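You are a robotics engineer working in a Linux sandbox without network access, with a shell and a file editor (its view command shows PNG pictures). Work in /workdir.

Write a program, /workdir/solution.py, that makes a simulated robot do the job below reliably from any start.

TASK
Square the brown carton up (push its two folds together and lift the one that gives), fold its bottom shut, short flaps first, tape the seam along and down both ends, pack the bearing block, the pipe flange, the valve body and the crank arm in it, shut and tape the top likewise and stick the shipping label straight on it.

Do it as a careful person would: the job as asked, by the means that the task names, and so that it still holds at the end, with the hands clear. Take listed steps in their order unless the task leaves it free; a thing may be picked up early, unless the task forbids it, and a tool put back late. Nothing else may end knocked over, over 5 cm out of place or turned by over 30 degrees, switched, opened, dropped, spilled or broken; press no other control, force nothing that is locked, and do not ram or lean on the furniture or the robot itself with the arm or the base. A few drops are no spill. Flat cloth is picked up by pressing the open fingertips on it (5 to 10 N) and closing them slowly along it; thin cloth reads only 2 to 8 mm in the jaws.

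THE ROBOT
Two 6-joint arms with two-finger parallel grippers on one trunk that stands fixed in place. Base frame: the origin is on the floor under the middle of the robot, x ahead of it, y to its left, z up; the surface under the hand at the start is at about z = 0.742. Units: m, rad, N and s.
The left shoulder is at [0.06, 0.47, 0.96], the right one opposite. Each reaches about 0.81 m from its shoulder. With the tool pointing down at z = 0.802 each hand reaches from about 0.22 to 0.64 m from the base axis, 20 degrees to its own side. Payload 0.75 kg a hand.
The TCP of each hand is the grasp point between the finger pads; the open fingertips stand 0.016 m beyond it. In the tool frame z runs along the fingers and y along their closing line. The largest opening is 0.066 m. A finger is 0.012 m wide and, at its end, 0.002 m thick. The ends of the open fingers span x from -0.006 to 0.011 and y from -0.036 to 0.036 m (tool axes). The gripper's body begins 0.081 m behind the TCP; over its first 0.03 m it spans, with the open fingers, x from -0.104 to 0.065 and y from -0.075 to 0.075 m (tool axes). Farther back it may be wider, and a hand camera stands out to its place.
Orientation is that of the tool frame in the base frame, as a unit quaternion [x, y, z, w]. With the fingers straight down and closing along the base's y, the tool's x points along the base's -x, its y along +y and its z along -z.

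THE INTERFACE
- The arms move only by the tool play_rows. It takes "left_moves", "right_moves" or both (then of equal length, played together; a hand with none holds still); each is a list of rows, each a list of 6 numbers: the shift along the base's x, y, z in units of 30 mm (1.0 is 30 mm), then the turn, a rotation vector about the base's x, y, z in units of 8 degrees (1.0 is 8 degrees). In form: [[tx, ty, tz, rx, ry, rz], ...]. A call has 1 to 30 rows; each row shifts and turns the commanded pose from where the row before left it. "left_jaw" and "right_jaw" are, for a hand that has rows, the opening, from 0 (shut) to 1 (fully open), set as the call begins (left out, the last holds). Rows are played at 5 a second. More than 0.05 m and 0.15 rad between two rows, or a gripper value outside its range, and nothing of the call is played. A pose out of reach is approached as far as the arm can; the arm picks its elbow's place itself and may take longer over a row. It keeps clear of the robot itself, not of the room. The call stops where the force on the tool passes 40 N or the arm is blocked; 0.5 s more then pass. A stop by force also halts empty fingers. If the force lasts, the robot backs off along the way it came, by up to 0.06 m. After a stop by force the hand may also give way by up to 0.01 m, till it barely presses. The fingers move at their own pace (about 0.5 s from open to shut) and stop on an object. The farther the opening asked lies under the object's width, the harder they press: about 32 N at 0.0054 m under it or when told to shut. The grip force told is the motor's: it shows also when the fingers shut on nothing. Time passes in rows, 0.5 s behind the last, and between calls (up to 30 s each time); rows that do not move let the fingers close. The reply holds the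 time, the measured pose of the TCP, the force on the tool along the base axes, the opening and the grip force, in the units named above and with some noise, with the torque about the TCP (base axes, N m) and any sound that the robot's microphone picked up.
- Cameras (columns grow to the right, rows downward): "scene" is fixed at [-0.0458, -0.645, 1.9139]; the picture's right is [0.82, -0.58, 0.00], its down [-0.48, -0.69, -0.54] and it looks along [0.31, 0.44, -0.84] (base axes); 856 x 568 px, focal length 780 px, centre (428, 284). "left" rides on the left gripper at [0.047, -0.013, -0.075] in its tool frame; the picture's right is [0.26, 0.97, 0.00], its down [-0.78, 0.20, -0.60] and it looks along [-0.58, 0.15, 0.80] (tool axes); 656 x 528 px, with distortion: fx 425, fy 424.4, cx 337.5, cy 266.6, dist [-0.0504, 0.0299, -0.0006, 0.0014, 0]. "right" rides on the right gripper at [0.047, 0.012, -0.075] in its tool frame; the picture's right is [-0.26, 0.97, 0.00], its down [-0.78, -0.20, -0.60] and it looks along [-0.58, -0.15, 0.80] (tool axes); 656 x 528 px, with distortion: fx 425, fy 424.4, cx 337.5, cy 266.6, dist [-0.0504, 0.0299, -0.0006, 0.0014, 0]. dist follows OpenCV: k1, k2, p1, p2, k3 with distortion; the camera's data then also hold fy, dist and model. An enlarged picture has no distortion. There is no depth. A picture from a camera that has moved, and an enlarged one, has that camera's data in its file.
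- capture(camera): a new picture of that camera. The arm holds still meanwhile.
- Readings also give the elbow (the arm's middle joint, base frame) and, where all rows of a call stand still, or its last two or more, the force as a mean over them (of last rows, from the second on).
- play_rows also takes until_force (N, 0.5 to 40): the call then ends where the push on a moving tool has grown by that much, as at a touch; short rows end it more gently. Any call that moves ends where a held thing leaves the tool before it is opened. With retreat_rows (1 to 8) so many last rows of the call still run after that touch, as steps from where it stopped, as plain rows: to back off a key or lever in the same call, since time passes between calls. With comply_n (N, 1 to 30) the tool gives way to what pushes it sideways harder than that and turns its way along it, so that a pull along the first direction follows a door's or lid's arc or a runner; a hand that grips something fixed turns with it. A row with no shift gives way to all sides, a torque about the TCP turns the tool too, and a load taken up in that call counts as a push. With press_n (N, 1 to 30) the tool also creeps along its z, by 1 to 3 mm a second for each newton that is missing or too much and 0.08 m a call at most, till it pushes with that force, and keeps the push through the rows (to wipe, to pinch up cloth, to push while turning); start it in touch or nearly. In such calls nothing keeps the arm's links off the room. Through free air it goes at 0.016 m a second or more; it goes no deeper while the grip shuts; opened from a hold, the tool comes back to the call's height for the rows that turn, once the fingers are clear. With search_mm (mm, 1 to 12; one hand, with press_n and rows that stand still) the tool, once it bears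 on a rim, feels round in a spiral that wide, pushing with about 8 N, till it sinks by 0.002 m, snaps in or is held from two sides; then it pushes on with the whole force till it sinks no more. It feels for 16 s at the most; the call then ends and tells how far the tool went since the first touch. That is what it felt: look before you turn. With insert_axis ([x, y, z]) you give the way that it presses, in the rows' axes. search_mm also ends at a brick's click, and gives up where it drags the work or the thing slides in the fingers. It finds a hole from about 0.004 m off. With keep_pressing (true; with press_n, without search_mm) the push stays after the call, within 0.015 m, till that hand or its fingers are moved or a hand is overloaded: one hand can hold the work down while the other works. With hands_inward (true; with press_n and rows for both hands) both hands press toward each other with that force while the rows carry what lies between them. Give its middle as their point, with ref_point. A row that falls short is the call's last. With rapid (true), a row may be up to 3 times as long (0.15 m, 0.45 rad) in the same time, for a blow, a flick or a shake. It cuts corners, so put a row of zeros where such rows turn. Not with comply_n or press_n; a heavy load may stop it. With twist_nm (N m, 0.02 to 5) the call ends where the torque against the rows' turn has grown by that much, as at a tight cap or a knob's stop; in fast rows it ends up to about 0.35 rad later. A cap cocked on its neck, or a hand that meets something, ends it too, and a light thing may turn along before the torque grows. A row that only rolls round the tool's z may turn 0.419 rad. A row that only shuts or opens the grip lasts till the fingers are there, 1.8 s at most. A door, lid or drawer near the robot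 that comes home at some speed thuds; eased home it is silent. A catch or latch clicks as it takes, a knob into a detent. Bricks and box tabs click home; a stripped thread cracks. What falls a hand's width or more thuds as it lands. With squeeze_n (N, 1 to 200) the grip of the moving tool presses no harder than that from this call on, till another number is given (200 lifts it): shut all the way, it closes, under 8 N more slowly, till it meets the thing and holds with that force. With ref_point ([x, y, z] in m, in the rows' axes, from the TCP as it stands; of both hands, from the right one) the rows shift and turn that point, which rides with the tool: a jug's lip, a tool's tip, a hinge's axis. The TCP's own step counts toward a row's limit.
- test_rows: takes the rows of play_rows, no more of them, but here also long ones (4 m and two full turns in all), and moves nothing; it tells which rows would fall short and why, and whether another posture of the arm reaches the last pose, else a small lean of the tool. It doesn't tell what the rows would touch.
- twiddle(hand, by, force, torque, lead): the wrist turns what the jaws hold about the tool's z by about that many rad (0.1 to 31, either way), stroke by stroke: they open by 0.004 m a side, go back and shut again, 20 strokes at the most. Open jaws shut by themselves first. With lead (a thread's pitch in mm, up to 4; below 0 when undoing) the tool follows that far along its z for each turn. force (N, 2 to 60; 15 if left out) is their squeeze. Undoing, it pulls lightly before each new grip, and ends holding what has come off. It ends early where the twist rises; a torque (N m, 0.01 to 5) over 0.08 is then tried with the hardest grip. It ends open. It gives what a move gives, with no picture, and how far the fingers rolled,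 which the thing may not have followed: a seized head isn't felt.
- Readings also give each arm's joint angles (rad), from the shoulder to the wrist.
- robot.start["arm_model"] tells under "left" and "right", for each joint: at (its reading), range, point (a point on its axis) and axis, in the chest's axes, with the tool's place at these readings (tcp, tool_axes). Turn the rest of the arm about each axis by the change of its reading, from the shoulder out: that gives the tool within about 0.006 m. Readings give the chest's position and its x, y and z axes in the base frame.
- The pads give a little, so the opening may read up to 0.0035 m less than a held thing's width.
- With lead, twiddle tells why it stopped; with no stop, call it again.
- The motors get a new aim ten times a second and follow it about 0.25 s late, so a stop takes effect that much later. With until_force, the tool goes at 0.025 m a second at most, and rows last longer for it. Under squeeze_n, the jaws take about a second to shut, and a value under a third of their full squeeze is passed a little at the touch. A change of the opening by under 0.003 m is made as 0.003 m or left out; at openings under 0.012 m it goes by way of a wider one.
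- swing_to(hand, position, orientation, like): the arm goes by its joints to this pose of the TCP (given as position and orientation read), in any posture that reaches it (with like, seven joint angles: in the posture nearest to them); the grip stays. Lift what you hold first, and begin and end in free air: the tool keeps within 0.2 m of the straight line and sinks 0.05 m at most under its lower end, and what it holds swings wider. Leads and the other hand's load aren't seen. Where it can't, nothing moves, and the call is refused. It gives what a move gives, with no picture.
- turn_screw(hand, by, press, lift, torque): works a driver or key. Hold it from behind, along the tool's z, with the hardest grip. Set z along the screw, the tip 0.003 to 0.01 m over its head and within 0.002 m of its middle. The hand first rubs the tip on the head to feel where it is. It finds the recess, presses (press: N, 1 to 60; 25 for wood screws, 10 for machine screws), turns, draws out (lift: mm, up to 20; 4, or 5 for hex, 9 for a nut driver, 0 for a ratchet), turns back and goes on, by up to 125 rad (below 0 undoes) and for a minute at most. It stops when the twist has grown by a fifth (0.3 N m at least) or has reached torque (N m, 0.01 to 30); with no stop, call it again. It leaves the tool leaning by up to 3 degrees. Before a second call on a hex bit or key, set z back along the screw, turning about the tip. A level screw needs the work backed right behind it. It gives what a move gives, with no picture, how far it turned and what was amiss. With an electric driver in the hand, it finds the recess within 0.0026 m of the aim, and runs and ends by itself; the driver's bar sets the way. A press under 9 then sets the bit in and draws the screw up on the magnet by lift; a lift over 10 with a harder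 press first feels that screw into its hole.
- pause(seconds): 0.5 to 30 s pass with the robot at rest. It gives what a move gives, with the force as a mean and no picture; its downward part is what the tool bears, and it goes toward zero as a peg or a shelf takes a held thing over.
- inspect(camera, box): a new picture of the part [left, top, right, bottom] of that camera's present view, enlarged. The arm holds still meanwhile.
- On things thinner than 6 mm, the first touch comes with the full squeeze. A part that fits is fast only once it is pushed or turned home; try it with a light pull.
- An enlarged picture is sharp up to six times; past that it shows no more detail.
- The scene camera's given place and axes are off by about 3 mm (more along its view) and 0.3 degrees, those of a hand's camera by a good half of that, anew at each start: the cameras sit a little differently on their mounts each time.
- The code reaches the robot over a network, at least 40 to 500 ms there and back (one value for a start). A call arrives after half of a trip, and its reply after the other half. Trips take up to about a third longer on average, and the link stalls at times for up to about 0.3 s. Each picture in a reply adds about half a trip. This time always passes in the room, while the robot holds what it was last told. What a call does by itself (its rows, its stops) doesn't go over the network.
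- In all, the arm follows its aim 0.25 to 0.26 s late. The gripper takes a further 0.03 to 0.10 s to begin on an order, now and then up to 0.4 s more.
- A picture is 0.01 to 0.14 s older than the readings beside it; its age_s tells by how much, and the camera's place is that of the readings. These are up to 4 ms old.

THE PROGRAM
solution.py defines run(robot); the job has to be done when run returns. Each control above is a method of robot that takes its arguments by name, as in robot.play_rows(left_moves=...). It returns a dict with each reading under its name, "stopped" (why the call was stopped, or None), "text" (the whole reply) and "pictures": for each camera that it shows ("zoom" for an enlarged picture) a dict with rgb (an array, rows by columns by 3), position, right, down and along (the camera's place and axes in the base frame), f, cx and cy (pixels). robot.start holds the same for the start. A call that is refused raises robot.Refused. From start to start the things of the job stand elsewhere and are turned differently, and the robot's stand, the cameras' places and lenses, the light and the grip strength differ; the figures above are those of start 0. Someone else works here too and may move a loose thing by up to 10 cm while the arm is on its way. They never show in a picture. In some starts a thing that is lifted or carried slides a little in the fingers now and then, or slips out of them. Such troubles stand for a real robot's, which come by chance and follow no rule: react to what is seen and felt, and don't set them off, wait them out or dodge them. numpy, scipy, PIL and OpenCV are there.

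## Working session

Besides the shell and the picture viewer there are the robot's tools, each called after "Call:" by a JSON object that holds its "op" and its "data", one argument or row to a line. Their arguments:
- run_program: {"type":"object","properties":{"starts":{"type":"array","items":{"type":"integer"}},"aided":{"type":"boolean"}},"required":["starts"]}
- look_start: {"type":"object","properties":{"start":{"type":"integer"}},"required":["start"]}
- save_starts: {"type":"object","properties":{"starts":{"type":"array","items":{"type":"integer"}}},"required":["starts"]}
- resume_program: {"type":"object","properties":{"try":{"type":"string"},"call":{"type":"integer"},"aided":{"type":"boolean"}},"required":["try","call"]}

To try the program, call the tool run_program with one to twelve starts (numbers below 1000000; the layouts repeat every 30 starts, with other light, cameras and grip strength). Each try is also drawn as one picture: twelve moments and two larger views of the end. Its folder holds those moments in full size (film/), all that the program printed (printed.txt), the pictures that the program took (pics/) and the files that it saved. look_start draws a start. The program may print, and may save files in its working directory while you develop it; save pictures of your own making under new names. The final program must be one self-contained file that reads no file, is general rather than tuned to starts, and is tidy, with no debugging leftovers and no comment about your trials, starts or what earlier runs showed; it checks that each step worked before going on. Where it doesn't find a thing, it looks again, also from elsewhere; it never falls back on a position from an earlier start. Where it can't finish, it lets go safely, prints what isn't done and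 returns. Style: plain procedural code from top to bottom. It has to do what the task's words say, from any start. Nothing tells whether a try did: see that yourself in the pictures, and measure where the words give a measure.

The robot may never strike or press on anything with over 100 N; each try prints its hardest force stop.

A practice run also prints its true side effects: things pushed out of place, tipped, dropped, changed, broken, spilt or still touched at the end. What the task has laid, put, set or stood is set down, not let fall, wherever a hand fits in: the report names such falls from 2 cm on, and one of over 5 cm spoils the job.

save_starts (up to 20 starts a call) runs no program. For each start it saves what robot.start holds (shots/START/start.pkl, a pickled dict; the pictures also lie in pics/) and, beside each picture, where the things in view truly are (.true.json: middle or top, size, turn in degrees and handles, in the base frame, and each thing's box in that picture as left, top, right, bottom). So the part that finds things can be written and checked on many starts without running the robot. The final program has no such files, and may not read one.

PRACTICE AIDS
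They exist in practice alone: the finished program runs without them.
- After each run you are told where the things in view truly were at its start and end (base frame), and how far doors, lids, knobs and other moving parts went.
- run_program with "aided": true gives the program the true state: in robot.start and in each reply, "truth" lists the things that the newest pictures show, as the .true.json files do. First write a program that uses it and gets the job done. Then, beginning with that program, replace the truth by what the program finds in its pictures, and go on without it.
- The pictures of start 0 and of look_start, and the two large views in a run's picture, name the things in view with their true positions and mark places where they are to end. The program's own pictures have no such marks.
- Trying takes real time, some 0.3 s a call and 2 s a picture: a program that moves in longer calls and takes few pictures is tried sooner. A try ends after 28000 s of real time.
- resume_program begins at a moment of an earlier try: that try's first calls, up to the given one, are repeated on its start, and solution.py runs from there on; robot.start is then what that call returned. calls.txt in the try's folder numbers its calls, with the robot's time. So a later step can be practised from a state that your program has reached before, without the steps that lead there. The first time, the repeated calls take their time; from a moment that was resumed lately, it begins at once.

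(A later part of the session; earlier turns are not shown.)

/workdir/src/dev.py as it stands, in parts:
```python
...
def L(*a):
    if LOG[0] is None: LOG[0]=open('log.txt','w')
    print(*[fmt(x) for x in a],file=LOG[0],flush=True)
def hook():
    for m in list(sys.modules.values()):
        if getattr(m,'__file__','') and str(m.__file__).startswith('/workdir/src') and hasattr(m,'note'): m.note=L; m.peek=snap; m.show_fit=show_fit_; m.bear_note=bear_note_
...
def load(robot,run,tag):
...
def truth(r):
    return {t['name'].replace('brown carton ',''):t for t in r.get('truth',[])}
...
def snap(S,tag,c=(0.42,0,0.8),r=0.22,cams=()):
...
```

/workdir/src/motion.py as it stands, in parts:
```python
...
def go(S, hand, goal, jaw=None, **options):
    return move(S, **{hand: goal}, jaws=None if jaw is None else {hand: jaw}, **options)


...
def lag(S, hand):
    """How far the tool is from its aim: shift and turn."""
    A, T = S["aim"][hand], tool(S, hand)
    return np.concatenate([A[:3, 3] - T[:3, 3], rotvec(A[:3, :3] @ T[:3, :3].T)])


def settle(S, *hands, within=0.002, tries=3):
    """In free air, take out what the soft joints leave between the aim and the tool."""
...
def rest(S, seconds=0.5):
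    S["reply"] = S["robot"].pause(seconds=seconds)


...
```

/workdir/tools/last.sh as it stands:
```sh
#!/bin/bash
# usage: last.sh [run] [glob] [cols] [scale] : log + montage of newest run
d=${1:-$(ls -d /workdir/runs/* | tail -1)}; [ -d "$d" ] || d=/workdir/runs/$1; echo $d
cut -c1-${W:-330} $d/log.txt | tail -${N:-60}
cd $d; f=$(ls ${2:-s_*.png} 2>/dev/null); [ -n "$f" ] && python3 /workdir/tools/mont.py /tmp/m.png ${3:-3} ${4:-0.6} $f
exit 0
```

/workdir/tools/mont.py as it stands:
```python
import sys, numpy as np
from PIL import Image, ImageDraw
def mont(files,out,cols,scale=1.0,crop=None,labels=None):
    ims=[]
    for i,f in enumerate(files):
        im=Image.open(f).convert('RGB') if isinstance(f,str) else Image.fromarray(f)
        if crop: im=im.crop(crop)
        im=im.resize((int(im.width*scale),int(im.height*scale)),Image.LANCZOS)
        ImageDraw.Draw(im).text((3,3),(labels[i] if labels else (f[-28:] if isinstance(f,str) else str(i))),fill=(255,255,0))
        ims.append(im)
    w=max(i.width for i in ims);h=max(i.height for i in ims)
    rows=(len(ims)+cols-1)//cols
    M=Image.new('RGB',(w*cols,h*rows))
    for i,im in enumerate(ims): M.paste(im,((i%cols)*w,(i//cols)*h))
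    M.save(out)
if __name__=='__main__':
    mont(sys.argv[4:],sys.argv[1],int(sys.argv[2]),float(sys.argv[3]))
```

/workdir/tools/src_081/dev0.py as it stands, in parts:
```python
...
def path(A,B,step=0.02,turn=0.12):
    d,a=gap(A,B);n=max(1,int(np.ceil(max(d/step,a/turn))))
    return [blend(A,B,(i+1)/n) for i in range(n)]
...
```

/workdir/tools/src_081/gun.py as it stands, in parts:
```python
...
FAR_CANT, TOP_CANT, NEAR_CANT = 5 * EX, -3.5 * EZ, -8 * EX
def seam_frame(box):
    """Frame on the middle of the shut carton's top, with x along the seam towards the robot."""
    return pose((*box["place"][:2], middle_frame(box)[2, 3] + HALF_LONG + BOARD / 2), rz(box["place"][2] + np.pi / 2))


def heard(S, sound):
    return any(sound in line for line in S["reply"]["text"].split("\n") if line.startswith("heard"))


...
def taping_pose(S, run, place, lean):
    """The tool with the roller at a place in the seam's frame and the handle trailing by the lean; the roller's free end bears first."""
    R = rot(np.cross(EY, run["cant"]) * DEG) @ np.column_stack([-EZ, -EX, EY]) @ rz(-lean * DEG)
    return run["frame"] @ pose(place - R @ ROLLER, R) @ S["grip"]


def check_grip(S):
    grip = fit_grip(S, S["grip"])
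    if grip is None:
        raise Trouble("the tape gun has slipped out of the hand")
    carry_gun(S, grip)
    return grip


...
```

Call:
{"op": "resume_program", "data": {
  "try": "087_start1",
  "call": 245,
  "aided": true
}}

```text
start 1: the program ran to its end; ended at 543 s after 85 calls; force stops 0; side effects: ct box front bottom is still touched; ct gun is still touched; picture: runs/088_start1/film.png
truly, at the start (base frame, m): brown carton middle [0.473, 0.07, 0.744], turned -94.0 degrees; bearing block middle [0.339, 0.483, 0.754], turned -94.0 degrees; brown carton inside top [0.428, 0.073, 0.82], turned -94.0 degrees; pipe flange middle [0.317, -0.331, 0.756], turned 78.0 degrees; valve body middle [0.346, 0.31, 0.757], turned 95.0 degrees; crank arm middle [0.289, -0.498, 0.752], turned 91.0 degrees; shipping label middle [0.474, 0.306, 0.815], turned -95.0 degrees; brown carton back bottom flap middle [0.373, -0.073, 0.753], turned to 0.0 degrees (shut 90.0, open 0.0); brown carton back wall middle [0.462, -0.08, 0.753], turned to 178.0 degrees (shut 90.0, open 0.0); brown carton front bottom flap middle [0.384, 0.076, 0.744], turned to 0.0 degrees (shut 90.0, open 0.0); brown carton back top flap middle [0.55, -0.086, 0.753], turned to 0.0 degrees (shut 90.0, open 0.0); label feeder middle [0.5, 0.304, 0.777], turned -95.0 degrees; brown carton left bottom flap middle [0.39, 0.111, 0.75], turned to 0.0 degrees (shut 90.0, open 0.0); brown carton left wall middle [0.475, 0.105, 0.75], turned to 2.0 degrees (shut 90.0, open 0.0); brown carton front top flap middle [0.561, 0.063, 0.744], turned to 0.0 degrees (shut 90.0, open 0.0); brown carton left top flap middle [0.56, 0.099, 0.75], turned to 0.0 degrees (shut 90.0, open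 0.0)
truly, at the end (base frame, m): brown carton middle [0.418, 0.009, 0.868], turned 145.0 degrees; bearing block middle [0.339, 0.483, 0.754], turned -94.0 degrees; brown carton inside top [0.374, -0.054, 0.913], turned 145.0 degrees; pipe flange middle [0.317, -0.331, 0.756], turned 78.0 degrees; valve body middle [0.346, 0.31, 0.757], turned 95.0 degrees; crank arm middle [0.289, -0.498, 0.752], turned 91.0 degrees; shipping label middle [0.474, 0.306, 0.815], turned -95.0 degrees; brown carton front bottom flap middle [0.396, -0.022, 0.919], turned to 90.3 degrees (shut 90.0, open 0.0); red tape gun middle [0.168, 0.062, 0.989], turned -24.0 degrees; brown carton left bottom flap middle [0.432, -0.094, 0.915], turned to 90.7 degrees (shut 90.0, open 0.0); brown carton back bottom flap middle [0.346, -0.082, 0.919], turned to 90.1 degrees (shut 90.0, open 0.0); brown carton right bottom flap middle [0.31, -0.011, 0.913], turned to 93.3 degrees (shut 90.0, open 0.0); brown carton left wall middle [0.462, -0.117, 0.868], turned to 87.7 degrees (shut 90.0, open 0.0); brown carton back wall middle [0.324, -0.113, 0.868], turned to 92.3 degrees (shut 90.0, open 0.0); brown carton right wall middle [0.28, 0.012, 0.868], turned to 87.7 degrees (shut 90.0, open 0.0); brown carton right top flap middle [0.28, 0.012, 0.783], turned to -0.0 degrees (shut 90.0, open 0.0)
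truly, parts that move: brown carton back bottom flap turns from 90 (shut) to 0 (open) degrees: 0 at the start, 0 to 90.4 on the way, 90.1 at the end; brown carton back wall turns from 90 (shut) to 0 (open) degrees: 178 at the start, 92.3 to 178 on the way, 92.3 at the end; brown carton front bottom flap turns from 90 (shut) to 0 (open) degrees: 0 at the start, 0 to 90.3 on the way, 90.3 at the end; brown carton back top flap turns from 90 (shut) to 0 (open) degrees: 0 at the start, -0.6 to 0.7 on the way, 0.7 at the end; brown carton left bottom flap turns from 90 (shut) to 0 (open) degrees: 0 at the start, 0 to 91 on the way, 90.7 at the end; brown carton left wall turns from 90 (shut) to 0 (open) degrees: 2 at the start, 2 to 87.7 on the way, 87.7 at the end; brown carton front top flap turns from 90 (shut) to 0 (open) degrees: 0 at the start, 0 to 0 on the way, 0 at the end; brown carton left top flap turns from 90 (shut) to 0 (open) degrees: 0 at the start, 0 to 0 on the way, 0 at the end
```

```bash
cd /workdir; grep -v "^grip\|fbf" runs/088_start1/log.txt | cut -c1-140; N=0 tools/last.sh 088_start1 "s_*.png" 3 0.6
```

```text
r -125 -54 L0 P 2.0 -0.2 0.0 lag 1 -2 -2
r -125 -54 L0 P 4.5 -0.3 0.0 lag -17 -1 1 rip
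r -125 -43 L0 P 4.5 -0.2 1.0 lag -20 1 -1
r -125 -31 L-1 P 4.5 -0.2 0.9 lag -20 1 -1 rip
r -125 -19 L-2 P 4.5 -0.1 0.7 lag -20 0 -0
r -125 -8 L-3 P 4.5 -0.0 0.7 lag -20 1 -1 rip
  > far roller [-130.0, -11.0, -8.0] axis [5.7, -3.0] lean -7.4
r -125 1 L-3 P 3.1 0.2 0.5 lag -23 3 -5
r -125 6 L-3 P 2.8 0.3 -0.7 lag -22 1 -1
r -125 11 L-3 P 2.6 0.3 -1.1 lag -18 -0 -0
r -125 14 L-3 P 2.4 0.2 -1.2 lag -20 -1 -0
r -111 11 L-3 P 0.5 -0.1 -3.5 lag -5 -3 -0 rip
  > faredge roller [-109.0, -11.0, 8.0] axis [0.2, -7.3] lean -2.9
r -94 11 L-3 P 0.4 -0.3 -5.0 lag 1 -3 -0 rip
r -82 11 L-3 P 0.5 -0.5 -5.0 lag -0 -2 0
r -70 11 L-3 P 0.4 -0.6 -5.0 lag 1 -2 -0 rip
r -59 11 L-3 P 0.5 -0.6 -5.0 lag 1 -1 -0 rip
r -47 11 L-3 P 0.6 -0.6 -5.0 lag -2 -2 -0
r -35 11 L-3 P 0.4 -0.6 -5.0 lag -2 -2 -0 rip
r -23 11 L-3 P 0.2 -0.6 -5.0 lag 1 -2 -0
r -11 11 L-3 P 0.3 -0.6 -5.0 lag -0 -1 -0 rip
r 0 11 L-3 P 0.3 -0.6 -5.0 lag 1 -1 -0 rip
== saved mid call 278 t 482.2
r 15 9 L-4 P 0.4 -0.6 -5.0 lag -3 -1 1 rip
r 28 8 L-6 P 0.1 -0.6 -5.0 lag 0 0 0
r 40 8 L-7 P 0.1 -0.6 -5.0 lag 2 -3 -0 rip
r 53 8 L-9 P 0.3 -0.6 -5.0 lag -3 -4 -0
r 66 8 L-10 P 0.0 -0.6 -5.0 lag 1 -2 -0
r 78 9 L-12 P 0.1 -0.6 -5.0 lag 1 -1 -1
r 91 9 L-14 P 0.2 -0.6 -5.0 lag -1 -1 -0
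  > end roller [92.0, 1.0, 10.0] axis [0.9, -3.6] lean -13.4
r 95 10 L-22 P -0.0 -0.0 -4.0 lag 0 -1 -1
r 97 10 L-31 P -0.0 -0.0 -3.5 lag 1 -2 -2
  > lean1 roller [97.0, 1.0, 12.0] axis [0.3, -4.0] lean -31.1
r 100 10 L-40 P -0.0 -0.0 -3.0 lag 0 -0 -2
r 103 11 L-48 P -0.0 -0.0 -2.5 lag -1 -2 -3
  > lean3 roller [104.0, 5.0, 14.0] axis [-0.6, -3.3] lean -48.1
r 106 11 L-57 P -0.0 0.0 -2.0 lag -0 1 -4
r 109 11 L-66 P -0.0 -0.0 -1.5 lag 1 -1 -4
  > lean5 roller [111.0, -29.0, 20.0] axis [-12.5, -8.0] lean -66.9
r 123 13 L-66 P 0.0 -0.0 0.0 lag 1 -3 1
r 134 8 L-66 P 0.0 -0.0 0.0 lag 2 -4 3
  > out roller [133.0, 6.0, 5.0] axis [-4.0, 0.4] lean -66.0
  > down roller [134.0, -3.0, -6.0] axis [-5.2, -0.1] lean -66.3
r 125 -9 L-66 P -1.5 0.0 -0.0 lag -3 0 -3
r 125 -9 L-66 P -3.5 -0.0 -0.0 lag 5 -1 -5 snap, rip
  > on roller [129.0, -5.0, -21.0] axis [-5.7, -0.8] lean -59.9
r 125 -15 L-66 P -3.5 -0.0 -0.5 lag 7 -3 -5
r 125 -28 L-66 P -3.5 -0.0 -1.3 lag 7 -2 -2 rip
r 125 -40 L-66 P -3.5 -0.0 -1.7 lag 7 -2 -2
r 125 -52 L-66 P -3.5 -0.0 -2.1 lag 7 -2 -1
  > low roller [132.0, -4.0, -72.0] axis [-4.2, -1.6] lean -58.7
r 118 -53 L-56 P -2.5 -0.0 -2.2 lag 4 -1 2
r 118 -53 L-51 P -2.5 -0.0 -2.2 lag 4 -1 2 snap
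r 153 -53 L-51 P 0.0 0.0 0.0 lag -3 1 -2
  > cut roller [172.0, -12.0, -67.0] axis [-6.6, -3.0] lean -43.9
/workdir/runs/088_start1
```

View /tmp/m.png

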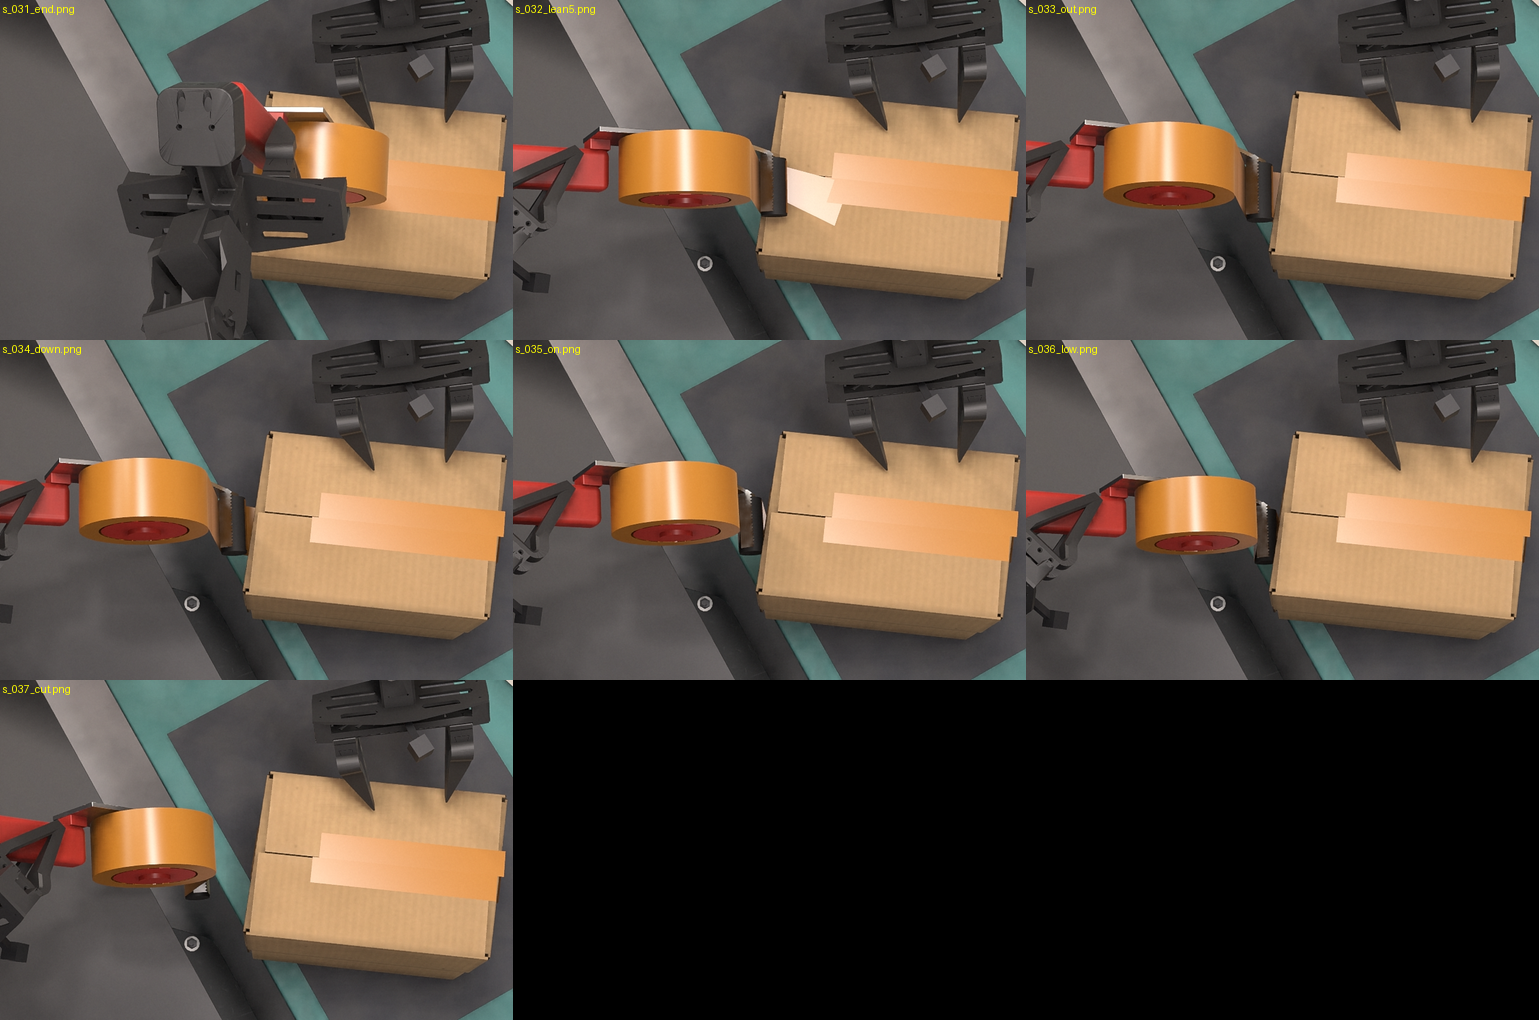

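```bash
cd /workdir
cat > solution.py <<'E'
import sys; sys.path[:0]=['/workdir/src','/workdir/tools']
from main import *
from dev import *
hook()
import gun
def run(robot):
    S=load(robot,'088_start1','mid')
    box=S['box']; F=seam_frame(box)
    run={"frame": F, "cant": TOP_CANT, "drag": .5, "aside": 0.0, "rips": []}
    def to(x,y,z,f):
        S['push']['right']=F[:3,:3]@vec(.5*(f>0),0,-f)
        go(S,'right',taping_pose(S,run,vec(x,y,z),-3),step=.007)
        return ''.join(w[0] for w in('snap','rip') if heard(S,w)) or '.'
    def true():
        t=truth(S['reply']); g=t['red tape gun']; c=t['brown carton']
        a=c['yaw']*DEG; yh=vec(-np.sin(a),np.cos(a),0); mid=np.array(c['centre'])+yh*.0768
        return 'true y %.0f tilt %s yaw %s cz %.0f'%(((np.array(g['centre'])-mid)@yh-.1415*np.sin((g['tilt']-90)*DEG))*1000,g['tilt'],g['yaw']-c['yaw'],(g['centre'][2]-F[2,3])*1000)
    to(0,0,.03,0); to(-.05,0,.03,0); rest(S); check_grip(S); snap(S,'a')
    gun.note=lambda *a:None
    trials=[(y,c,5) for c in (0,4,8,-4) for y in (0,-10,-20,10,20)]+[(-5,4,f) for f in (1,2,3,4,8)]+[(0,0,f) for f in (2,3,8,12)]+[(10,4,8),(10,4,12)]
    for y,c,f in trials:
        run['cant']=-c*EZ
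        to(-.06,y/1000,.025,0); settle(S,'right')
        s=to(-.06,y/1000,.012,1)+to(-.06,y/1000,.011,f)+' '
        for x in (-.04,-.02,0): s+=to(x,y/1000,.011,f)
        L('y',y,'cant',c,'F',f,s,true(),'lag',(lag(S,'right')[:3]@F[:3,:3]*1000).round(0))
        to(0,y/1000,.025,0)
        if y==20 or f>7: rest(S); check_grip(S); snap(S,'a')
E
python3 -c "import solution"
```

```text
(no output)
```

Call:
{"op": "resume_program", "data": {
  "try": "088_start1",
  "call": 278,
  "aided": true
}}

```text
start 1: the program ran to its end; ended at 853 s after 269 calls; force stops 0; side effects: ct box front bottom is still touched; ct gun is still touched; picture: runs/089_start1/film.png
truly, at the start (base frame, m): brown carton middle [0.473, 0.07, 0.744], turned -94.0 degrees; bearing block middle [0.339, 0.483, 0.754], turned -94.0 degrees; brown carton inside top [0.428, 0.073, 0.82], turned -94.0 degrees; pipe flange middle [0.317, -0.331, 0.756], turned 78.0 degrees; valve body middle [0.346, 0.31, 0.757], turned 95.0 degrees; crank arm middle [0.289, -0.498, 0.752], turned 91.0 degrees; shipping label middle [0.474, 0.306, 0.815], turned -95.0 degrees; brown carton back bottom flap middle [0.373, -0.073, 0.753], turned to 0.0 degrees (shut 90.0, open 0.0); brown carton back wall middle [0.462, -0.08, 0.753], turned to 178.0 degrees (shut 90.0, open 0.0); brown carton front bottom flap middle [0.384, 0.076, 0.744], turned to 0.0 degrees (shut 90.0, open 0.0); brown carton back top flap middle [0.55, -0.086, 0.753], turned to 0.0 degrees (shut 90.0, open 0.0); label feeder middle [0.5, 0.304, 0.777], turned -95.0 degrees; brown carton left bottom flap middle [0.39, 0.111, 0.75], turned to 0.0 degrees (shut 90.0, open 0.0); brown carton left wall middle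 [0.475, 0.105, 0.75], turned to 2.0 degrees (shut 90.0, open 0.0); brown carton front top flap middle [0.561, 0.063, 0.744], turned to 0.0 degrees (shut 90.0, open 0.0); brown carton left top flap middle [0.56, 0.099, 0.75], turned to 0.0 degrees (shut 90.0, open 0.0)
truly, at the end (base frame, m): brown carton middle [0.418, 0.008, 0.868], turned 145.0 degrees; brown carton inside top [0.373, -0.054, 0.913], turned 145.0 degrees; valve body middle [0.346, 0.31, 0.757], turned 95.0 degrees; crank arm middle [0.289, -0.498, 0.752], turned 91.0 degrees; shipping label middle [0.474, 0.306, 0.815], turned -95.0 degrees; brown carton front bottom flap middle [0.396, -0.023, 0.919], turned to 90.3 degrees (shut 90.0, open 0.0); red tape gun middle [0.396, -0.094, 1.097], turned 21.0 degrees; brown carton back bottom flap middle [0.346, -0.082, 0.919], turned to 89.5 degrees (shut 90.0, open 0.0); brown carton right bottom flap middle [0.31, -0.011, 0.913], turned to 93.0 degrees (shut 90.0, open 0.0); brown carton back wall middle [0.324, -0.113, 0.868], turned to 92.5 degrees (shut 90.0, open 0.0); brown carton right wall middle [0.279, 0.012, 0.868], turned to 87.5 degrees (shut 90.0, open 0.0); brown carton back top flap middle [0.324, -0.113, 0.78], turned to 0.8 degrees (shut 90.0, open 0.0); leaflet middle [0.736, 0.086, 0.873], turned -75.0 degrees; label feeder middle [0.5, 0.304, 0.777], turned -95.0 degrees
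truly, parts that move: brown carton back bottom flap turns from 90 (shut) to 0 (open) degrees: 0 at the start, 0 to 90.4 on the way, 89.5 at the end; brown carton back wall turns from 90 (shut) to 0 (open) degrees: 178 at the start, 92.3 to 178 on the way, 92.5 at the end; brown carton front bottom flap turns from 90 (shut) to 0 (open) degrees: 0 at the start, 0 to 90.3 on the way, 90.3 at the end; brown carton back top flap turns from 90 (shut) to 0 (open) degrees: 0 at the start, -0.6 to 0.9 on the way, 0.8 at the end; brown carton left bottom flap turns from 90 (shut) to 0 (open) degrees: 0 at the start, 0 to 91 on the way, 90 at the end; brown carton left wall turns from 90 (shut) to 0 (open) degrees: 2 at the start, 2 to 87.7 on the way, 87.5 at the end; brown carton front top flap turns from 90 (shut) to 0 (open) degrees: 0 at the start, 0 to 0 on the way, 0 at the end; brown carton left top flap turns from 90 (shut) to 0 (open) degrees: 0 at the start, 0 to 0 on the way, 0 at the end
```

```bash
cd /workdir; grep -v "^grip" runs/089_start1/log.txt | cut -c1-120
```

```text
a [0.418, 0.009, 0.868] 145.0 90 fbf=90.3 kbf=90.3 kw=92.4 lbf=90.4 lw=87.6 rbf=93.3 rw=87.6
y 0 cant 0 F 5 .. srrr true y 9 tilt 88 yaw -218.0 cz 155 lag [-2.0, -2.0, 4.0]
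y -10 cant 0 F 5 .sr rrr true y -2 tilt 88 yaw -219.0 cz 155 lag [-1.0, -1.0, 4.0]
y -20 cant 0 F 5 .sr rrr true y -10 tilt 88 yaw -225.0 cz 155 lag [-1.0, -3.0, 4.0]
y 10 cant 0 F 5 .sr r.. true y 17 tilt 89 yaw -208.0 cz 155 lag [-1.0, -4.0, 4.0]
y 20 cant 0 F 5 .. ... true y 28 tilt 88 yaw -223.0 cz 155 lag [-1.0, -1.0, 4.0]
a [0.418, 0.009, 0.868] 145.0 90 fbf=90.3 kbf=90 kw=92.4 lbf=90.3 lw=87.6 rbf=93.3 rw=87.6
y 0 cant 4 F 5 .. rrr true y 8 tilt 92 yaw -131.0 cz 155 lag [-3.0, -1.0, 3.0]
y -10 cant 4 F 5 .sr rrr true y -2 tilt 92 yaw -132.0 cz 155 lag [-1.0, -1.0, 3.0]
y -20 cant 4 F 5 .sr rrr true y -13 tilt 92 yaw -131.0 cz 155 lag [-3.0, -0.0, 3.0]
y 10 cant 4 F 5 .. ... true y 19 tilt 92 yaw -136.0 cz 155 lag [-3.0, -1.0, 3.0]
y 20 cant 4 F 5 .. ... true y 30 tilt 92 yaw -138.0 cz 155 lag [-3.0, -2.0, 3.0]
a [0.418, 0.009, 0.868] 145.0 90 fbf=90.3 kbf=89.9 kw=92.4 lbf=90.2 lw=87.6 rbf=93.2 rw=87.6
y 0 cant 8 F 5 .sr rrr true y 9 tilt 96 yaw -104.0 cz 155 lag [-4.0, -1.0, 2.0]
y -10 cant 8 F 5 .sr rrr true y 2 tilt 95 yaw -103.0 cz 155 lag [-4.0, -1.0, 2.0]
y -20 cant 8 F 5 .sr rrr true y -7 tilt 95 yaw -106.0 cz 156 lag [-2.0, -2.0, 2.0]
y 10 cant 8 F 5 .. ... true y 21 tilt 95 yaw -104.0 cz 155 lag [-3.0, 0.0, 2.0]
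y 20 cant 8 F 5 .. ... true y 31 tilt 95 yaw -105.0 cz 155 lag [-1.0, 0.0, 2.0]
a [0.418, 0.009, 0.868] 145.0 90 fbf=90.3 kbf=89.8 kw=92.4 lbf=90.2 lw=87.6 rbf=93.2 rw=87.6
y 0 cant -4 F 5 .sr rrr true y 7 tilt 84 yaw -254.0 cz 155 lag [-2.0, -0.0, 4.0]
y -10 cant -4 F 5 .. srrr true y -2 tilt 84 yaw -250.0 cz 155 lag [-2.0, -2.0, 4.0]
y -20 cant -4 F 5 .. rrr true y -15 tilt 84 yaw -249.0 cz 155 lag [-3.0, 1.0, 4.0]
y 10 cant -4 F 5 .. ... true y 17 tilt 84 yaw -250.0 cz 156 lag [-3.0, -1.0, 3.0]
y 20 cant -4 F 5 .. ... true y 26 tilt 84 yaw -248.0 cz 156 lag [-2.0, 1.0, 3.0]
a [0.418, 0.009, 0.868] 145.0 90 fbf=90.3 kbf=89.5 kw=92.4 lbf=90.2 lw=87.6 rbf=93.1 rw=87.6
y -5 cant 4 F 1 .. ... true y 3 tilt 92 yaw -130.0 cz 156 lag [-3.0, -1.0, 3.0]
y -5 cant 4 F 2 .sr ... true y 3 tilt 92 yaw -128.0 cz 156 lag [-3.0, -0.0, 3.0]
y -5 cant 4 F 3 .. ... true y 7 tilt 91 yaw -145.0 cz 156 lag [-5.0, -1.0, 3.0]
y -5 cant 4 F 4 .. rrr true y 7 tilt 91 yaw -148.0 cz 156 lag [-4.0, -1.0, 3.0]
y -5 cant 4 F 8 .sr .rr true y 10 tilt 91 yaw -153.0 cz 156 lag [1.0, -4.0, 3.0]
a [0.418, 0.009, 0.868] 145.0 90 fbf=90.3 kbf=89.3 kw=92.5 lbf=90.1 lw=87.5 rbf=93.1 rw=87.5
y 0 cant 0 F 2 .sr ... true y 1 tilt 90 yaw -173.0 cz 156 lag [-3.0, -1.0, -4.0]
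y 0 cant 0 F 3 .sr rrr true y -0 tilt 90 yaw -168.0 cz 156 lag [-3.0, -0.0, -4.0]
y 0 cant 0 F 8 .sr .r. true y 1 tilt 90 yaw -175.0 cz 156 lag [1.0, -3.0, -4.0]
a [0.418, 0.008, 0.868] 145.0 90 fbf=90.3 kbf=89.4 kw=92.5 lbf=90.1 lw=87.5 rbf=93 rw=87.5
y 0 cant 0 F 12 .sr .rr true y 8 tilt 88 yaw -211.0 cz 155 lag [0.0, -3.0, 3.0]
a [0.418, 0.008, 0.868] 145.0 90 fbf=90.3 kbf=89.5 kw=92.5 lbf=90.1 lw=87.5 rbf=93 rw=87.5
y 10 cant 4 F 8 .. ... true y 21 tilt 91 yaw -151.0 cz 155 lag [-1.0, -2.0, 4.0]
a [0.418, 0.008, 0.868] 145.0 90 fbf=90.3 kbf=89.4 kw=92.5 lbf=90 lw=87.5 rbf=93 rw=87.5
y 10 cant 4 F 12 .. ... true y 28 tilt 90 yaw -175.0 cz 155 lag [-1.0, -5.0, 4.0]
a [0.418, 0.008, 0.868] 145.0 90 fbf=90.3 kbf=89.5 kw=92.5 lbf=90 lw=87.5 rbf=93 rw=87.5
```

```bash
cd /workdir
grep "^grip" runs/089_start1/log.txt | cut -c1-170; grep "^grip" runs/088_start1/log.txt | cut -c1-170; cd runs/088_start1; python3 /workdir/tools/mont.py /tmp/m.png 3 1 f_001.png f_003.png f_004.png f_007.png f_008.png f_011.png
```

```text
grip [0.0093, -0.1802, -0.4773] [0.0087, 0.2952, 0.0158] 42.3042 [[0.1, 321, 139], [-0.0, 325, 139], [0.3, 317, 141]]
grip [-1.8023, -0.5063, -0.0904] [0.1789, -3.0461, -6.8697] 40.6765 [[-3.0, 306, 118], [-8.4, 310, 114], [3.3, 273, 81]]
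grip [-3.1065, -0.1509, -0.2424] [-0.1194, -4.0484, -0.5477] 41.9161 [[-3.9, 319, 136], [-4.0, 314, 138], [-3.8, 319, 137]]
grip [-3.2303, -0.0726, 0.3464] [0.1152, -4.7279, 0.0263] 42.5994 [[-4.6, 321, 130], [-4.7, 338, 137], [-4.5, 321, 131]]
grip [-0.3105, -0.1506, -0.1243] [-0.1236, -0.1144, -0.0624] 42.7141 [[-0.3, 330, 145], [-0.6, 322, 148], [-0.1, 339, 152]]
grip [-0.5623, -0.2766, 0.1018] [-0.2447, -0.0727, -0.0819] 42.673 [[-0.2, 322, 143], [-0.5, 321, 144], [-0.1, 334, 147]]
grip [-0.7036, -0.2885, 0.2738] [-0.2607, 0.9865, -0.0281] 41.6142 [[1.0, 318, 123], [-7.6, 389, 99], [1.1, 314, 117]]
grip [0.3113, -0.1796, -0.305] [-0.3111, -8.868, -0.4067] 51.4669 [[0.2, 317, 118], [-8.9, 364, 122], [0.3, 321, 120]]
grip [-0.2725, -0.1298, -0.4401] [-0.4694, 0.579, 0.0361] 42.0236 [[0.4, 317, 134], [-10.6, 384, 131], [0.6, 332, 148]]
grip [-0.1131, -0.1943, 0.1736] [-0.2571, -0.0125, 0.0062] 42.0385 [[-0.3, 315, 133], [-9.9, 352, 123], [-0.0, 318, 136]]
grip [-3.0377, -0.4864, 2.3782] [-0.1369, -1.1214, 6.0879] 43.0408 [[-1.1, 363, 166], [-2.8, 352, 163], [-1.0, 359, 159]]
grip [-0.4598, -0.5646, 1.8493] [-1.0527, -1.1959, 6.7] 43.1038 [[-1.2, 348, 182], [-2.9, 347, 171], [-0.7, 353, 178]]
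grip [-2.4456, -0.5564, 2.0421] [-0.7041, -2.9894, 6.5295] 44.8977 [[-3.0, 354, 166], [-3.4, 350, 162], [-2.0, 349, 160]]
```

View /tmp/m.png

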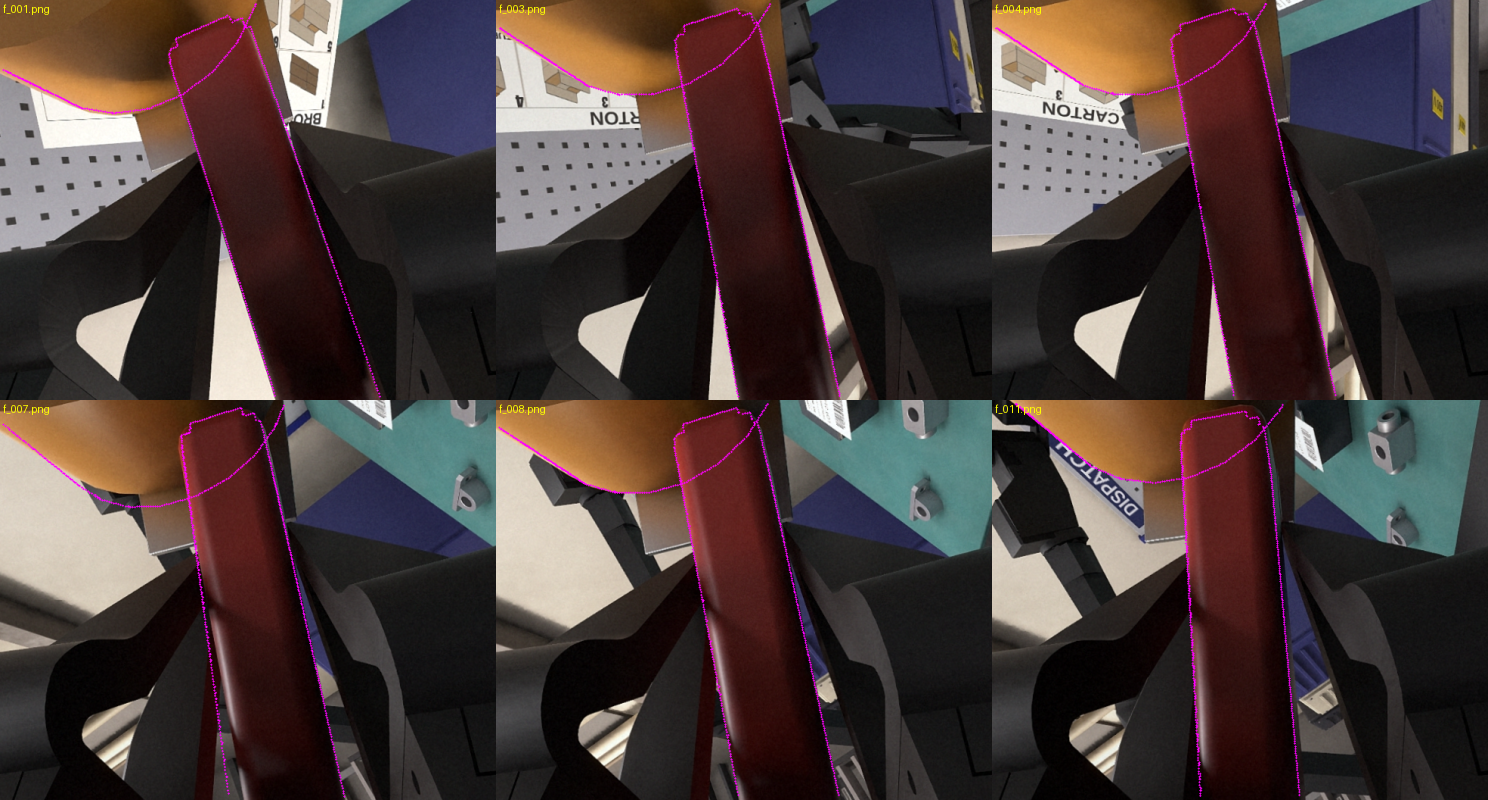

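```bash
cd /workdir; cat src/vision.py
```

```text
from geom import *

# ---------------------------------------------------------------- pictures

# The calibration: shift and turn of the scene camera, then for each arm six joint offsets and its camera's shift and turn.
ERRORS_AT = {"left": 6, "right": 18}
ARM_SPREAD = np.concatenate([vec(0.8, 0.5, 0.6, 2.5, 2.0, 2.5) * DEG, np.full(3, 0.002), np.full(3, 0.2 * DEG)])
ERRORS_SPREAD = np.concatenate([np.full(3, 0.004), np.full(3, 0.3 * DEG), ARM_SPREAD, ARM_SPREAD])
BOX_CORNERS = np.array([[i, j, k] for i in (0, 1) for j in (0, 1) for k in (0, 1)], float)
BOX_EDGES = [(a, a + b) for a in range(8) for b in (1, 2, 4) if not a & b]


def block(low, high):
    return np.asarray(low, float) + BOX_CORNERS * (np.asarray(high, float) - low)


def make_view(S, camera, picture, reply):
    """A picture without distortion, with its camera's true pose and a mask of what the robot hides."""
    rgb = picture["rgb"]
    f, cx, cy = float(picture["f"]), float(picture["cx"]), float(picture["cy"])
    if "dist" in picture:
        K = np.array([[f, 0, cx], [0, picture["fy"], cy], [0, 0, 1]])
        rgb = cv2.undistort(rgb, K, np.asarray(picture["dist"], float), None,
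                            np.array([[f, 0, cx], [0, f, cy], [0, 0, 1]]))
    u, _, vt = np.linalg.svd(np.column_stack([picture["right"], picture["down"], picture["along"]]))
    soft = cv2.GaussianBlur(rgb.astype(np.float32), (0, 0), 0.7)
    log = np.log(soft + 6)
    view = {"camera": camera, "rgb": rgb, "soft": soft, "f": f, "c": vec(cx, cy), "read": pose(picture["position"], u @ vt),
            "red": log[..., 0] - log[..., 1], "blue": log[..., 2] - log[..., 1], "light": log[..., 1],
            "jitter": np.repeat([0.0005, 0.0008] if camera == "scene" else [0.001, 0.004], 3)}
    if camera != "scene":
        view["joints"] = read_joints(reply, camera)
    view["T"] = camera_pose(view, S["errors"])[0]
    hidden = np.zeros(rgb.shape[:2], np.uint8)
    for hand in HANDS:
        k = ERRORS_AT[hand]
        solids = robot_solids(hand, read_joints(reply, hand) + S["errors"][k:k + 6], reply[hand + "_grip_width"])
        for solid in solids[:2] if hand == camera else solids:
            paint(hidden, view, solid)
    view["hidden"] = cv2.dilate(hidden, np.ones((9, 9), np.uint8))
    return view


def read_joints(reply, hand):
    return np.delete(np.array(reply[hand + "_joint angles"], float), 2)


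def project(view, points, T=None):
    T = view["T"] if T is None else T
    q = (np.asarray(points, float) - T[:3, 3]) @ T[:3, :3]
    return q[..., :2] / np.maximum(q[..., 2:], 0.005) * view["f"] + view["c"]


def back_project(view, pixels, z):
    rays = np.concatenate([(np.asarray(pixels, float) - view["c"]) / view["f"], np.ones(np.shape(pixels)[:-1] + (1,))], -1)
    rays = rays @ view["T"][:3, :3].T
    return view["T"][:3, 3] + rays * ((z - view["T"][2, 3]) / rays[..., 2:])


def paint(mask, view, points, T=None, value=1):
    """Fill the outline of a convex solid, cut off just in front of the camera."""
    T = view["T"] if T is None else T
    depth = (points - T[:3, 3]) @ T[:3, 2] - 0.012
    if depth.max() <= 0:
        return
    if depth.min() < 0:
        a, b, da, db = points[depth > 0], points[depth <= 0], depth[depth > 0], depth[depth <= 0]
        share = (da[:, None] / (da[:, None] - db[None]))[..., None]
        points = np.vstack([a, (a[:, None] + share * (b[None] - a[:, None])).reshape(-1, 3)])
    uv = np.clip(project(view, points, T), -30000, 30000)
    cv2.fillConvexPoly(mask, cv2.convexHull(np.round(uv * 8).astype(np.int32)), value, cv2.LINE_8, 3)


def sample(image, uv):
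    uv = np.asarray(uv, np.float32)
    flat = uv.reshape(-1, 1, 2)
    parts = [cv2.remap(image, flat[i:i + 30000], None, cv2.INTER_LINEAR, borderMode=cv2.BORDER_REPLICATE)
             for i in range(0, len(flat), 30000)]
    return np.concatenate(parts).reshape(uv.shape[:-1] + image.shape[2:])


def ramp(x, low, high):
    return np.clip((x - low) / (high - low), 0, 1).astype(np.float32)


def colour(view, name):
    if name not in view:
        r, b = view["red"], view["blue"]
        if name == "card":
            view[name] = ramp(r - b, 0.18, 0.42) * ramp(r, 0.0, 0.1)
        elif name == "not bench":
            view[name] = ramp(r, -0.32, -0.12)
        elif name == "pale":
            view[name] = np.log(view["soft"].min(2) + 6)
    return view[name]


def finger_solids(width):
    solids = []
    for s in (1, -1):
        tip = block((-0.002, -0.001, 0.017), (0.011, 0.004, 0.017))[::2]
        root = block((-0.020, -0.001, -0.060), (0.028, 0.028, -0.060))[::2]
        solids.append((np.vstack([tip, root]) + vec(0, width / 2, 0)) * vec(1, s, 1))
    return solids


def outline_samples(view, T, solids, spacing):
    """Points on the outline of a set of blocks: corner numbers, the share between them and the outward normal."""
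    h, w = view["hidden"].shape
    mask = np.zeros((h, w), np.uint8)
    for solid in solids:
        paint(mask, view, solid, T)
    corners = solids.reshape(-1, 3)
    ahead = (corners - T[:3, 3]) @ T[:3, 2] > 0.02
    uv = project(view, corners, T)
    found = []
    for k in range(len(solids)):
        own = uv[8 * k:8 * k + 8]
        for a, b in BOX_EDGES:
            d = own[b] - own[a]
            length = np.hypot(*d)
            if length < spacing or not (ahead[8 * k + a] and ahead[8 * k + b]):
                continue
            n = vec(d[1], -d[0]) / length
            off = ((own - own[a]) @ n)[ahead[8 * k:8 * k + 8]]
            if off.max() > 1e-3:
                if off.min() < -1e-3:
                    continue
                n = -n
            count = min(int(length / spacing), 200)
            share = (np.arange(count) + 0.5) / count
            found.append(np.column_stack([np.full(count, 8 * k + a), np.full(count, 8 * k + b), share, np.tile(n, (count, 1))]))
    if not found:
        return np.zeros((0, 5))
    s = np.vstack(found)
    p = project(view, edge_points(corners, s), T)
    keep = (p[:, 0] > 4) & (p[:, 0] < w - 5) & (p[:, 1] > 4) & (p[:, 1] < h - 5)
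    s, p = s[keep], p[keep]
    keep = np.ones(len(s), bool)
    for step in (1.8, 3.5):
        q = np.round(p + step * s[:, 3:]).astype(int)
        keep &= mask[q[:, 1], q[:, 0]] == 0
    q = np.round(p).astype(int)
    return s[keep & (view["hidden"][q[:, 1], q[:, 0]] == 0)]


def line_samples(view, T, lines, spacing):
    """The same for lines that run anticlockwise round a face that is turned to the camera."""
    h, w = view["hidden"].shape
    d = np.diff(project(view, lines, T), axis=1)[:, 0]
    length = np.hypot(*d.T) + 1e-9
    counts = np.clip(np.round(length / spacing), 1, 100).astype(int)
    k = np.repeat(np.arange(len(lines)), counts)
    share = np.concatenate([(np.arange(count) + 0.5) / count for count in counts])
    s = np.column_stack([2 * k, 2 * k + 1, share, -d[k, 1] / length[k], d[k, 0] / length[k]])
    p = project(view, edge_points(lines.reshape(-1, 3), s), T)
    keep = (p[:, 0] > 4) & (p[:, 0] < w - 5) & (p[:, 1] > 4) & (p[:, 1] < h - 5)
    q = np.round(p[keep]).astype(int)
    return s[keep][view["hidden"][q[:, 1], q[:, 0]] == 0]


def edge_points(corners, s):
    a, b = corners[s[:, 0].astype(int)], corners[s[:, 1].astype(int)]
    return a + s[:, 2:3] * (b - a)


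def find_edges(view, name, p, n, span):
    """Along each normal, the offset of the nearest clear step from the colour to anything else, and its strength."""
    steps = np.arange(-int(span) - 3, int(span) + 3.01, 1.0)
    line = p[:, None] + steps[None, :, None] * n[:, None]
    score = sample(colour(view, name), line)
    hidden = sample(view["hidden"].astype(np.float32), line)
    fall = (score[:, :-6] + score[:, 1:-5] + score[:, 2:-4] - score[:, 4:-2] - score[:, 5:-1] - score[:, 6:]) / 3
    fall *= (hidden[:, :-6] + hidden[:, 6:]) < 0.01
    best = np.argmax(fall * (1 - 0.35 * np.abs(steps[3:-3]) / span), 1)
    strength = fall[np.arange(len(p)), best]
    offset = steps[3:-3][best]
    fine = np.arange(-3, 3.01, 0.5)
    rgb = sample(view["soft"], p[:, None] + (offset[:, None] + fine)[..., None] * n[:, None])
    slope = np.linalg.norm(rgb[:, 2:] - rgb[:, :-2], axis=2) ** 3 + 1e-6
    return offset + (slope @ fine[1:-1]) / slope.sum(1), strength


def camera_pose(view, errors):
    """Where the camera truly is, and how each calibration number shifts and turns it."""
    J = np.zeros((6, len(errors)))
    if view["camera"] == "scene":
        J[:, :6] = np.eye(6)
        T = view["read"]
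        return pose(T[:3, 3] + errors[:3], rot(errors[3:6]) @ T[:3, :3]), J
    hand, k = view["camera"], ERRORS_AT[view["camera"]]
    tool, points, dirs = arm_chain(hand, view["joints"] + errors[k:k + 6])
    mount = inv(arm_chain(hand, view["joints"])[0]) @ view["read"]
    T = tool @ pose(mount[:3, 3] + errors[k + 6:k + 9], rot(errors[k + 9:k + 12]) @ mount[:3, :3])
    J[:3, k:k + 6] = np.cross(dirs, T[:3, 3] - points).T
    J[3:, k:k + 6] = dirs.T
    J[:3, k + 6:k + 9] = J[3:, k + 9:k + 12] = tool[:3, :3]
    return T, J


def fit_outlines(S, model, start, sigma, views, spans=(24, 14, 8, 5, 4), spacing=6, learn=False):
    """Fit the numbers of a model to the outlines seen in the views; model(x) is a list of (colour, blocks or lines).

    Returns the numbers, their spread and, for each view, the count of outline points and of those that agree
    with the picture. With learn, the calibration is fitted along with the model and kept."""
    start, sigma = np.asarray(start, float), np.asarray(sigma, float)
    n, m = len(start), len(S["errors"]) if learn else 0
    centre = np.concatenate([start, S["errors"][:m], np.zeros(6 * len(views))])
    prior = np.diag(np.concatenate([sigma, np.ones(m)] + [v["jitter"] for v in views]) ** -2.0)
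    prior[n:n + m, n:n + m] = np.linalg.inv(S["errors cov"])[:m, :m]
    z, H, counts = centre.copy(), prior, np.zeros((len(views), 2), int)
    for span in spans:
        groups = model(z[:n])
        nudged = [model(z[:n] + 1e-3 * sigma * e) for e in np.eye(n)]
        rows, misses, trusts, owners = [], [], [], []
        for i, view in enumerate(views):
            T, chain = camera_pose(view, z[n:n + m] if learn else S["errors"])
            own = slice(n + m + 6 * i, n + m + 6 * i + 6)
            T = view["T"] = pose(T[:3, 3] + z[own][:3], rot(z[own][3:]) @ T[:3, :3])
            for g, (name, solids) in enumerate(groups):
                s = (line_samples if solids.shape[1] == 2 else outline_samples)(view, T, solids, spacing)
                if not len(s):
                    continue
                X = edge_points(solids.reshape(-1, 3), s)
                p, normal = project(view, X), s[:, 3:]
                offset, strength = find_edges(view, name, p, normal, span * max(1.0, view["f"] / 1100))
                depth = (X - T[:3, 3]) @ T[:3, 2]
                slope = np.column_stack([normal * view["f"], -np.sum(normal * (p - view["c"]), 1)]) / depth[:, None] @ T[:3, :3].T
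                J = np.zeros((len(s), len(z)))
                for k in range(n):
                    J[:, k] = np.sum(slope * (edge_points(nudged[k][g][1].reshape(-1, 3), s) - X), 1) / (1e-3 * sigma[k])
                J[:, own] = -np.hstack([slope, np.cross(X - T[:3, 3], slope)])
                J[:, n:n + m] = J[:, own] @ chain[:, :m]
                coarse = max(1.0, view["f"] / 1100)
                rows.append(J / coarse)
                misses.append(-offset / coarse)
                trusts.append(ramp(strength, 0.2, 0.5))
                owners.append(np.full(len(s), i))
        if not rows:
            break
        J, r, trust, owner = np.vstack(rows), np.concatenate(misses), np.concatenate(trusts), np.concatenate(owners)
        step = np.zeros(len(z))
        for scale in np.maximum(span / vec(1.5, 2.5, 3.5, 4.5), 0.8):
            weight = trust / (1 + ((r + J @ step) / scale) ** 2) ** 2 / (4 * scale ** 2)
            H = J.T @ (weight[:, None] * J) + prior
            step = -np.linalg.solve(H, J.T @ (weight * r) + prior @ (z - centre))
        z = z + step
        good = (np.abs(r + J @ step) < 2.0) & (trust > 0.3)
        counts = np.array([[np.sum(owner == i), np.sum(good[owner == i])] for i in range(len(views))])
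    cov = np.linalg.inv(H)
    if learn:
        S["errors"], S["errors cov"] = z[n:n + m], cov[n:n + m, n:n + m]
    return z[:n], np.sqrt(np.diag(cov)[:n]), counts


def ground_map(view, image, z, xs, ys):
    """An image of the view laid on the level z, and where that level is seen."""
    X, Y = np.meshgrid(xs, ys, indexing="ij")
    points = np.stack([X, Y, np.full_like(X, z)], -1)
    uv = project(view, points).astype(np.float32)
    seen = cv2.remap(1 - view["hidden"], uv, None, cv2.INTER_NEAREST) > 0
    seen &= (points - view["T"][:3, 3]) @ view["T"][:3, 2] > 0.03
    return cv2.remap(image, uv, None, cv2.INTER_LINEAR), seen


def robot_solids(hand, q, width):
    """Rough blocks round an arm, for telling which parts of a picture it hides."""
    tool, points, dirs = arm_chain(hand, q)
    solids = [at(tool, s) for s in finger_solids(width)]
    solids.append(at(tool, block((-0.045, -0.078, -0.125), (0.045, 0.078, -0.058))))
    solids.append(at(tool, block((-0.125, -0.030, -0.150), (0.070, 0.035, -0.060))))
    solids.append(at(tool, block((-0.050, -0.045, -0.230), (0.045, 0.045, -0.110))))
    for a, b in ((points[1], points[2]), (points[2], points[3])):
        solids.append(at(pose(a, axes(b - a, dirs[1])), block((-0.06, -0.05, -0.04), (0.045, 0.05, np.linalg.norm(b - a) + 0.02))))
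    solids.append(shoulder(hand) + block((-0.10, -0.10, -0.13), (0.10, 0.10, 0.03)))
    return solids


# ---------------------------------------------------------------- the carton

LENGTH, WIDTH, BOARD, FLAP = 0.220, 0.150, 0.0035, 0.0764
HALF_LONG, HALF_SHORT = 0.0506, 0.0468
WALLS = ("front", "right", "back", "left")


def wall_frames(fold):
    """Frames on the walls' inner faces: x along the wall, y towards the top flaps, z into the carton.

    The carton's own frame lies in the middle of the front wall's inner face."""
    frames, T = {}, pose((-LENGTH / 2, 0, 0))
    for k, wall in enumerate(WALLS):
        size = WIDTH if k % 2 else LENGTH
        frames[wall] = T @ pose((size / 2, 0, 0))
        T = T @ pose((size, 0, 0), ry(-(np.pi - fold if k % 2 else fold)))
    return frames


def flap_frame(frames, wall, end, angle):
    """Frame on a flap's crease, with end * y running out to its tip; end is -1 for the bottom, 1 for the top."""
    half = HALF_SHORT if wall in ("left", "right") else HALF_LONG
    return frames[wall] @ pose((0, end * half, -BOARD / 2), rot(EX * end * angle))


def carton_solids(T, fold, flaps):
    frames, solids = wall_frames(fold), []
    for k, wall in enumerate(WALLS):
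        size, half = (WIDTH / 2, HALF_SHORT) if k % 2 else (LENGTH / 2, HALF_LONG)
        solids.append(at(T @ frames[wall], block((-size, -half, -BOARD), (size, half, 0))))
        for end in (-1, 1):
            solids.append(at(T @ flap_frame(frames, wall, end, flaps.get((wall, end), 0.0)),
                             block((-size + 0.0025, 0, -BOARD / 2), (size - 0.0025, end * FLAP, BOARD / 2))))
    return np.array(solids)
```

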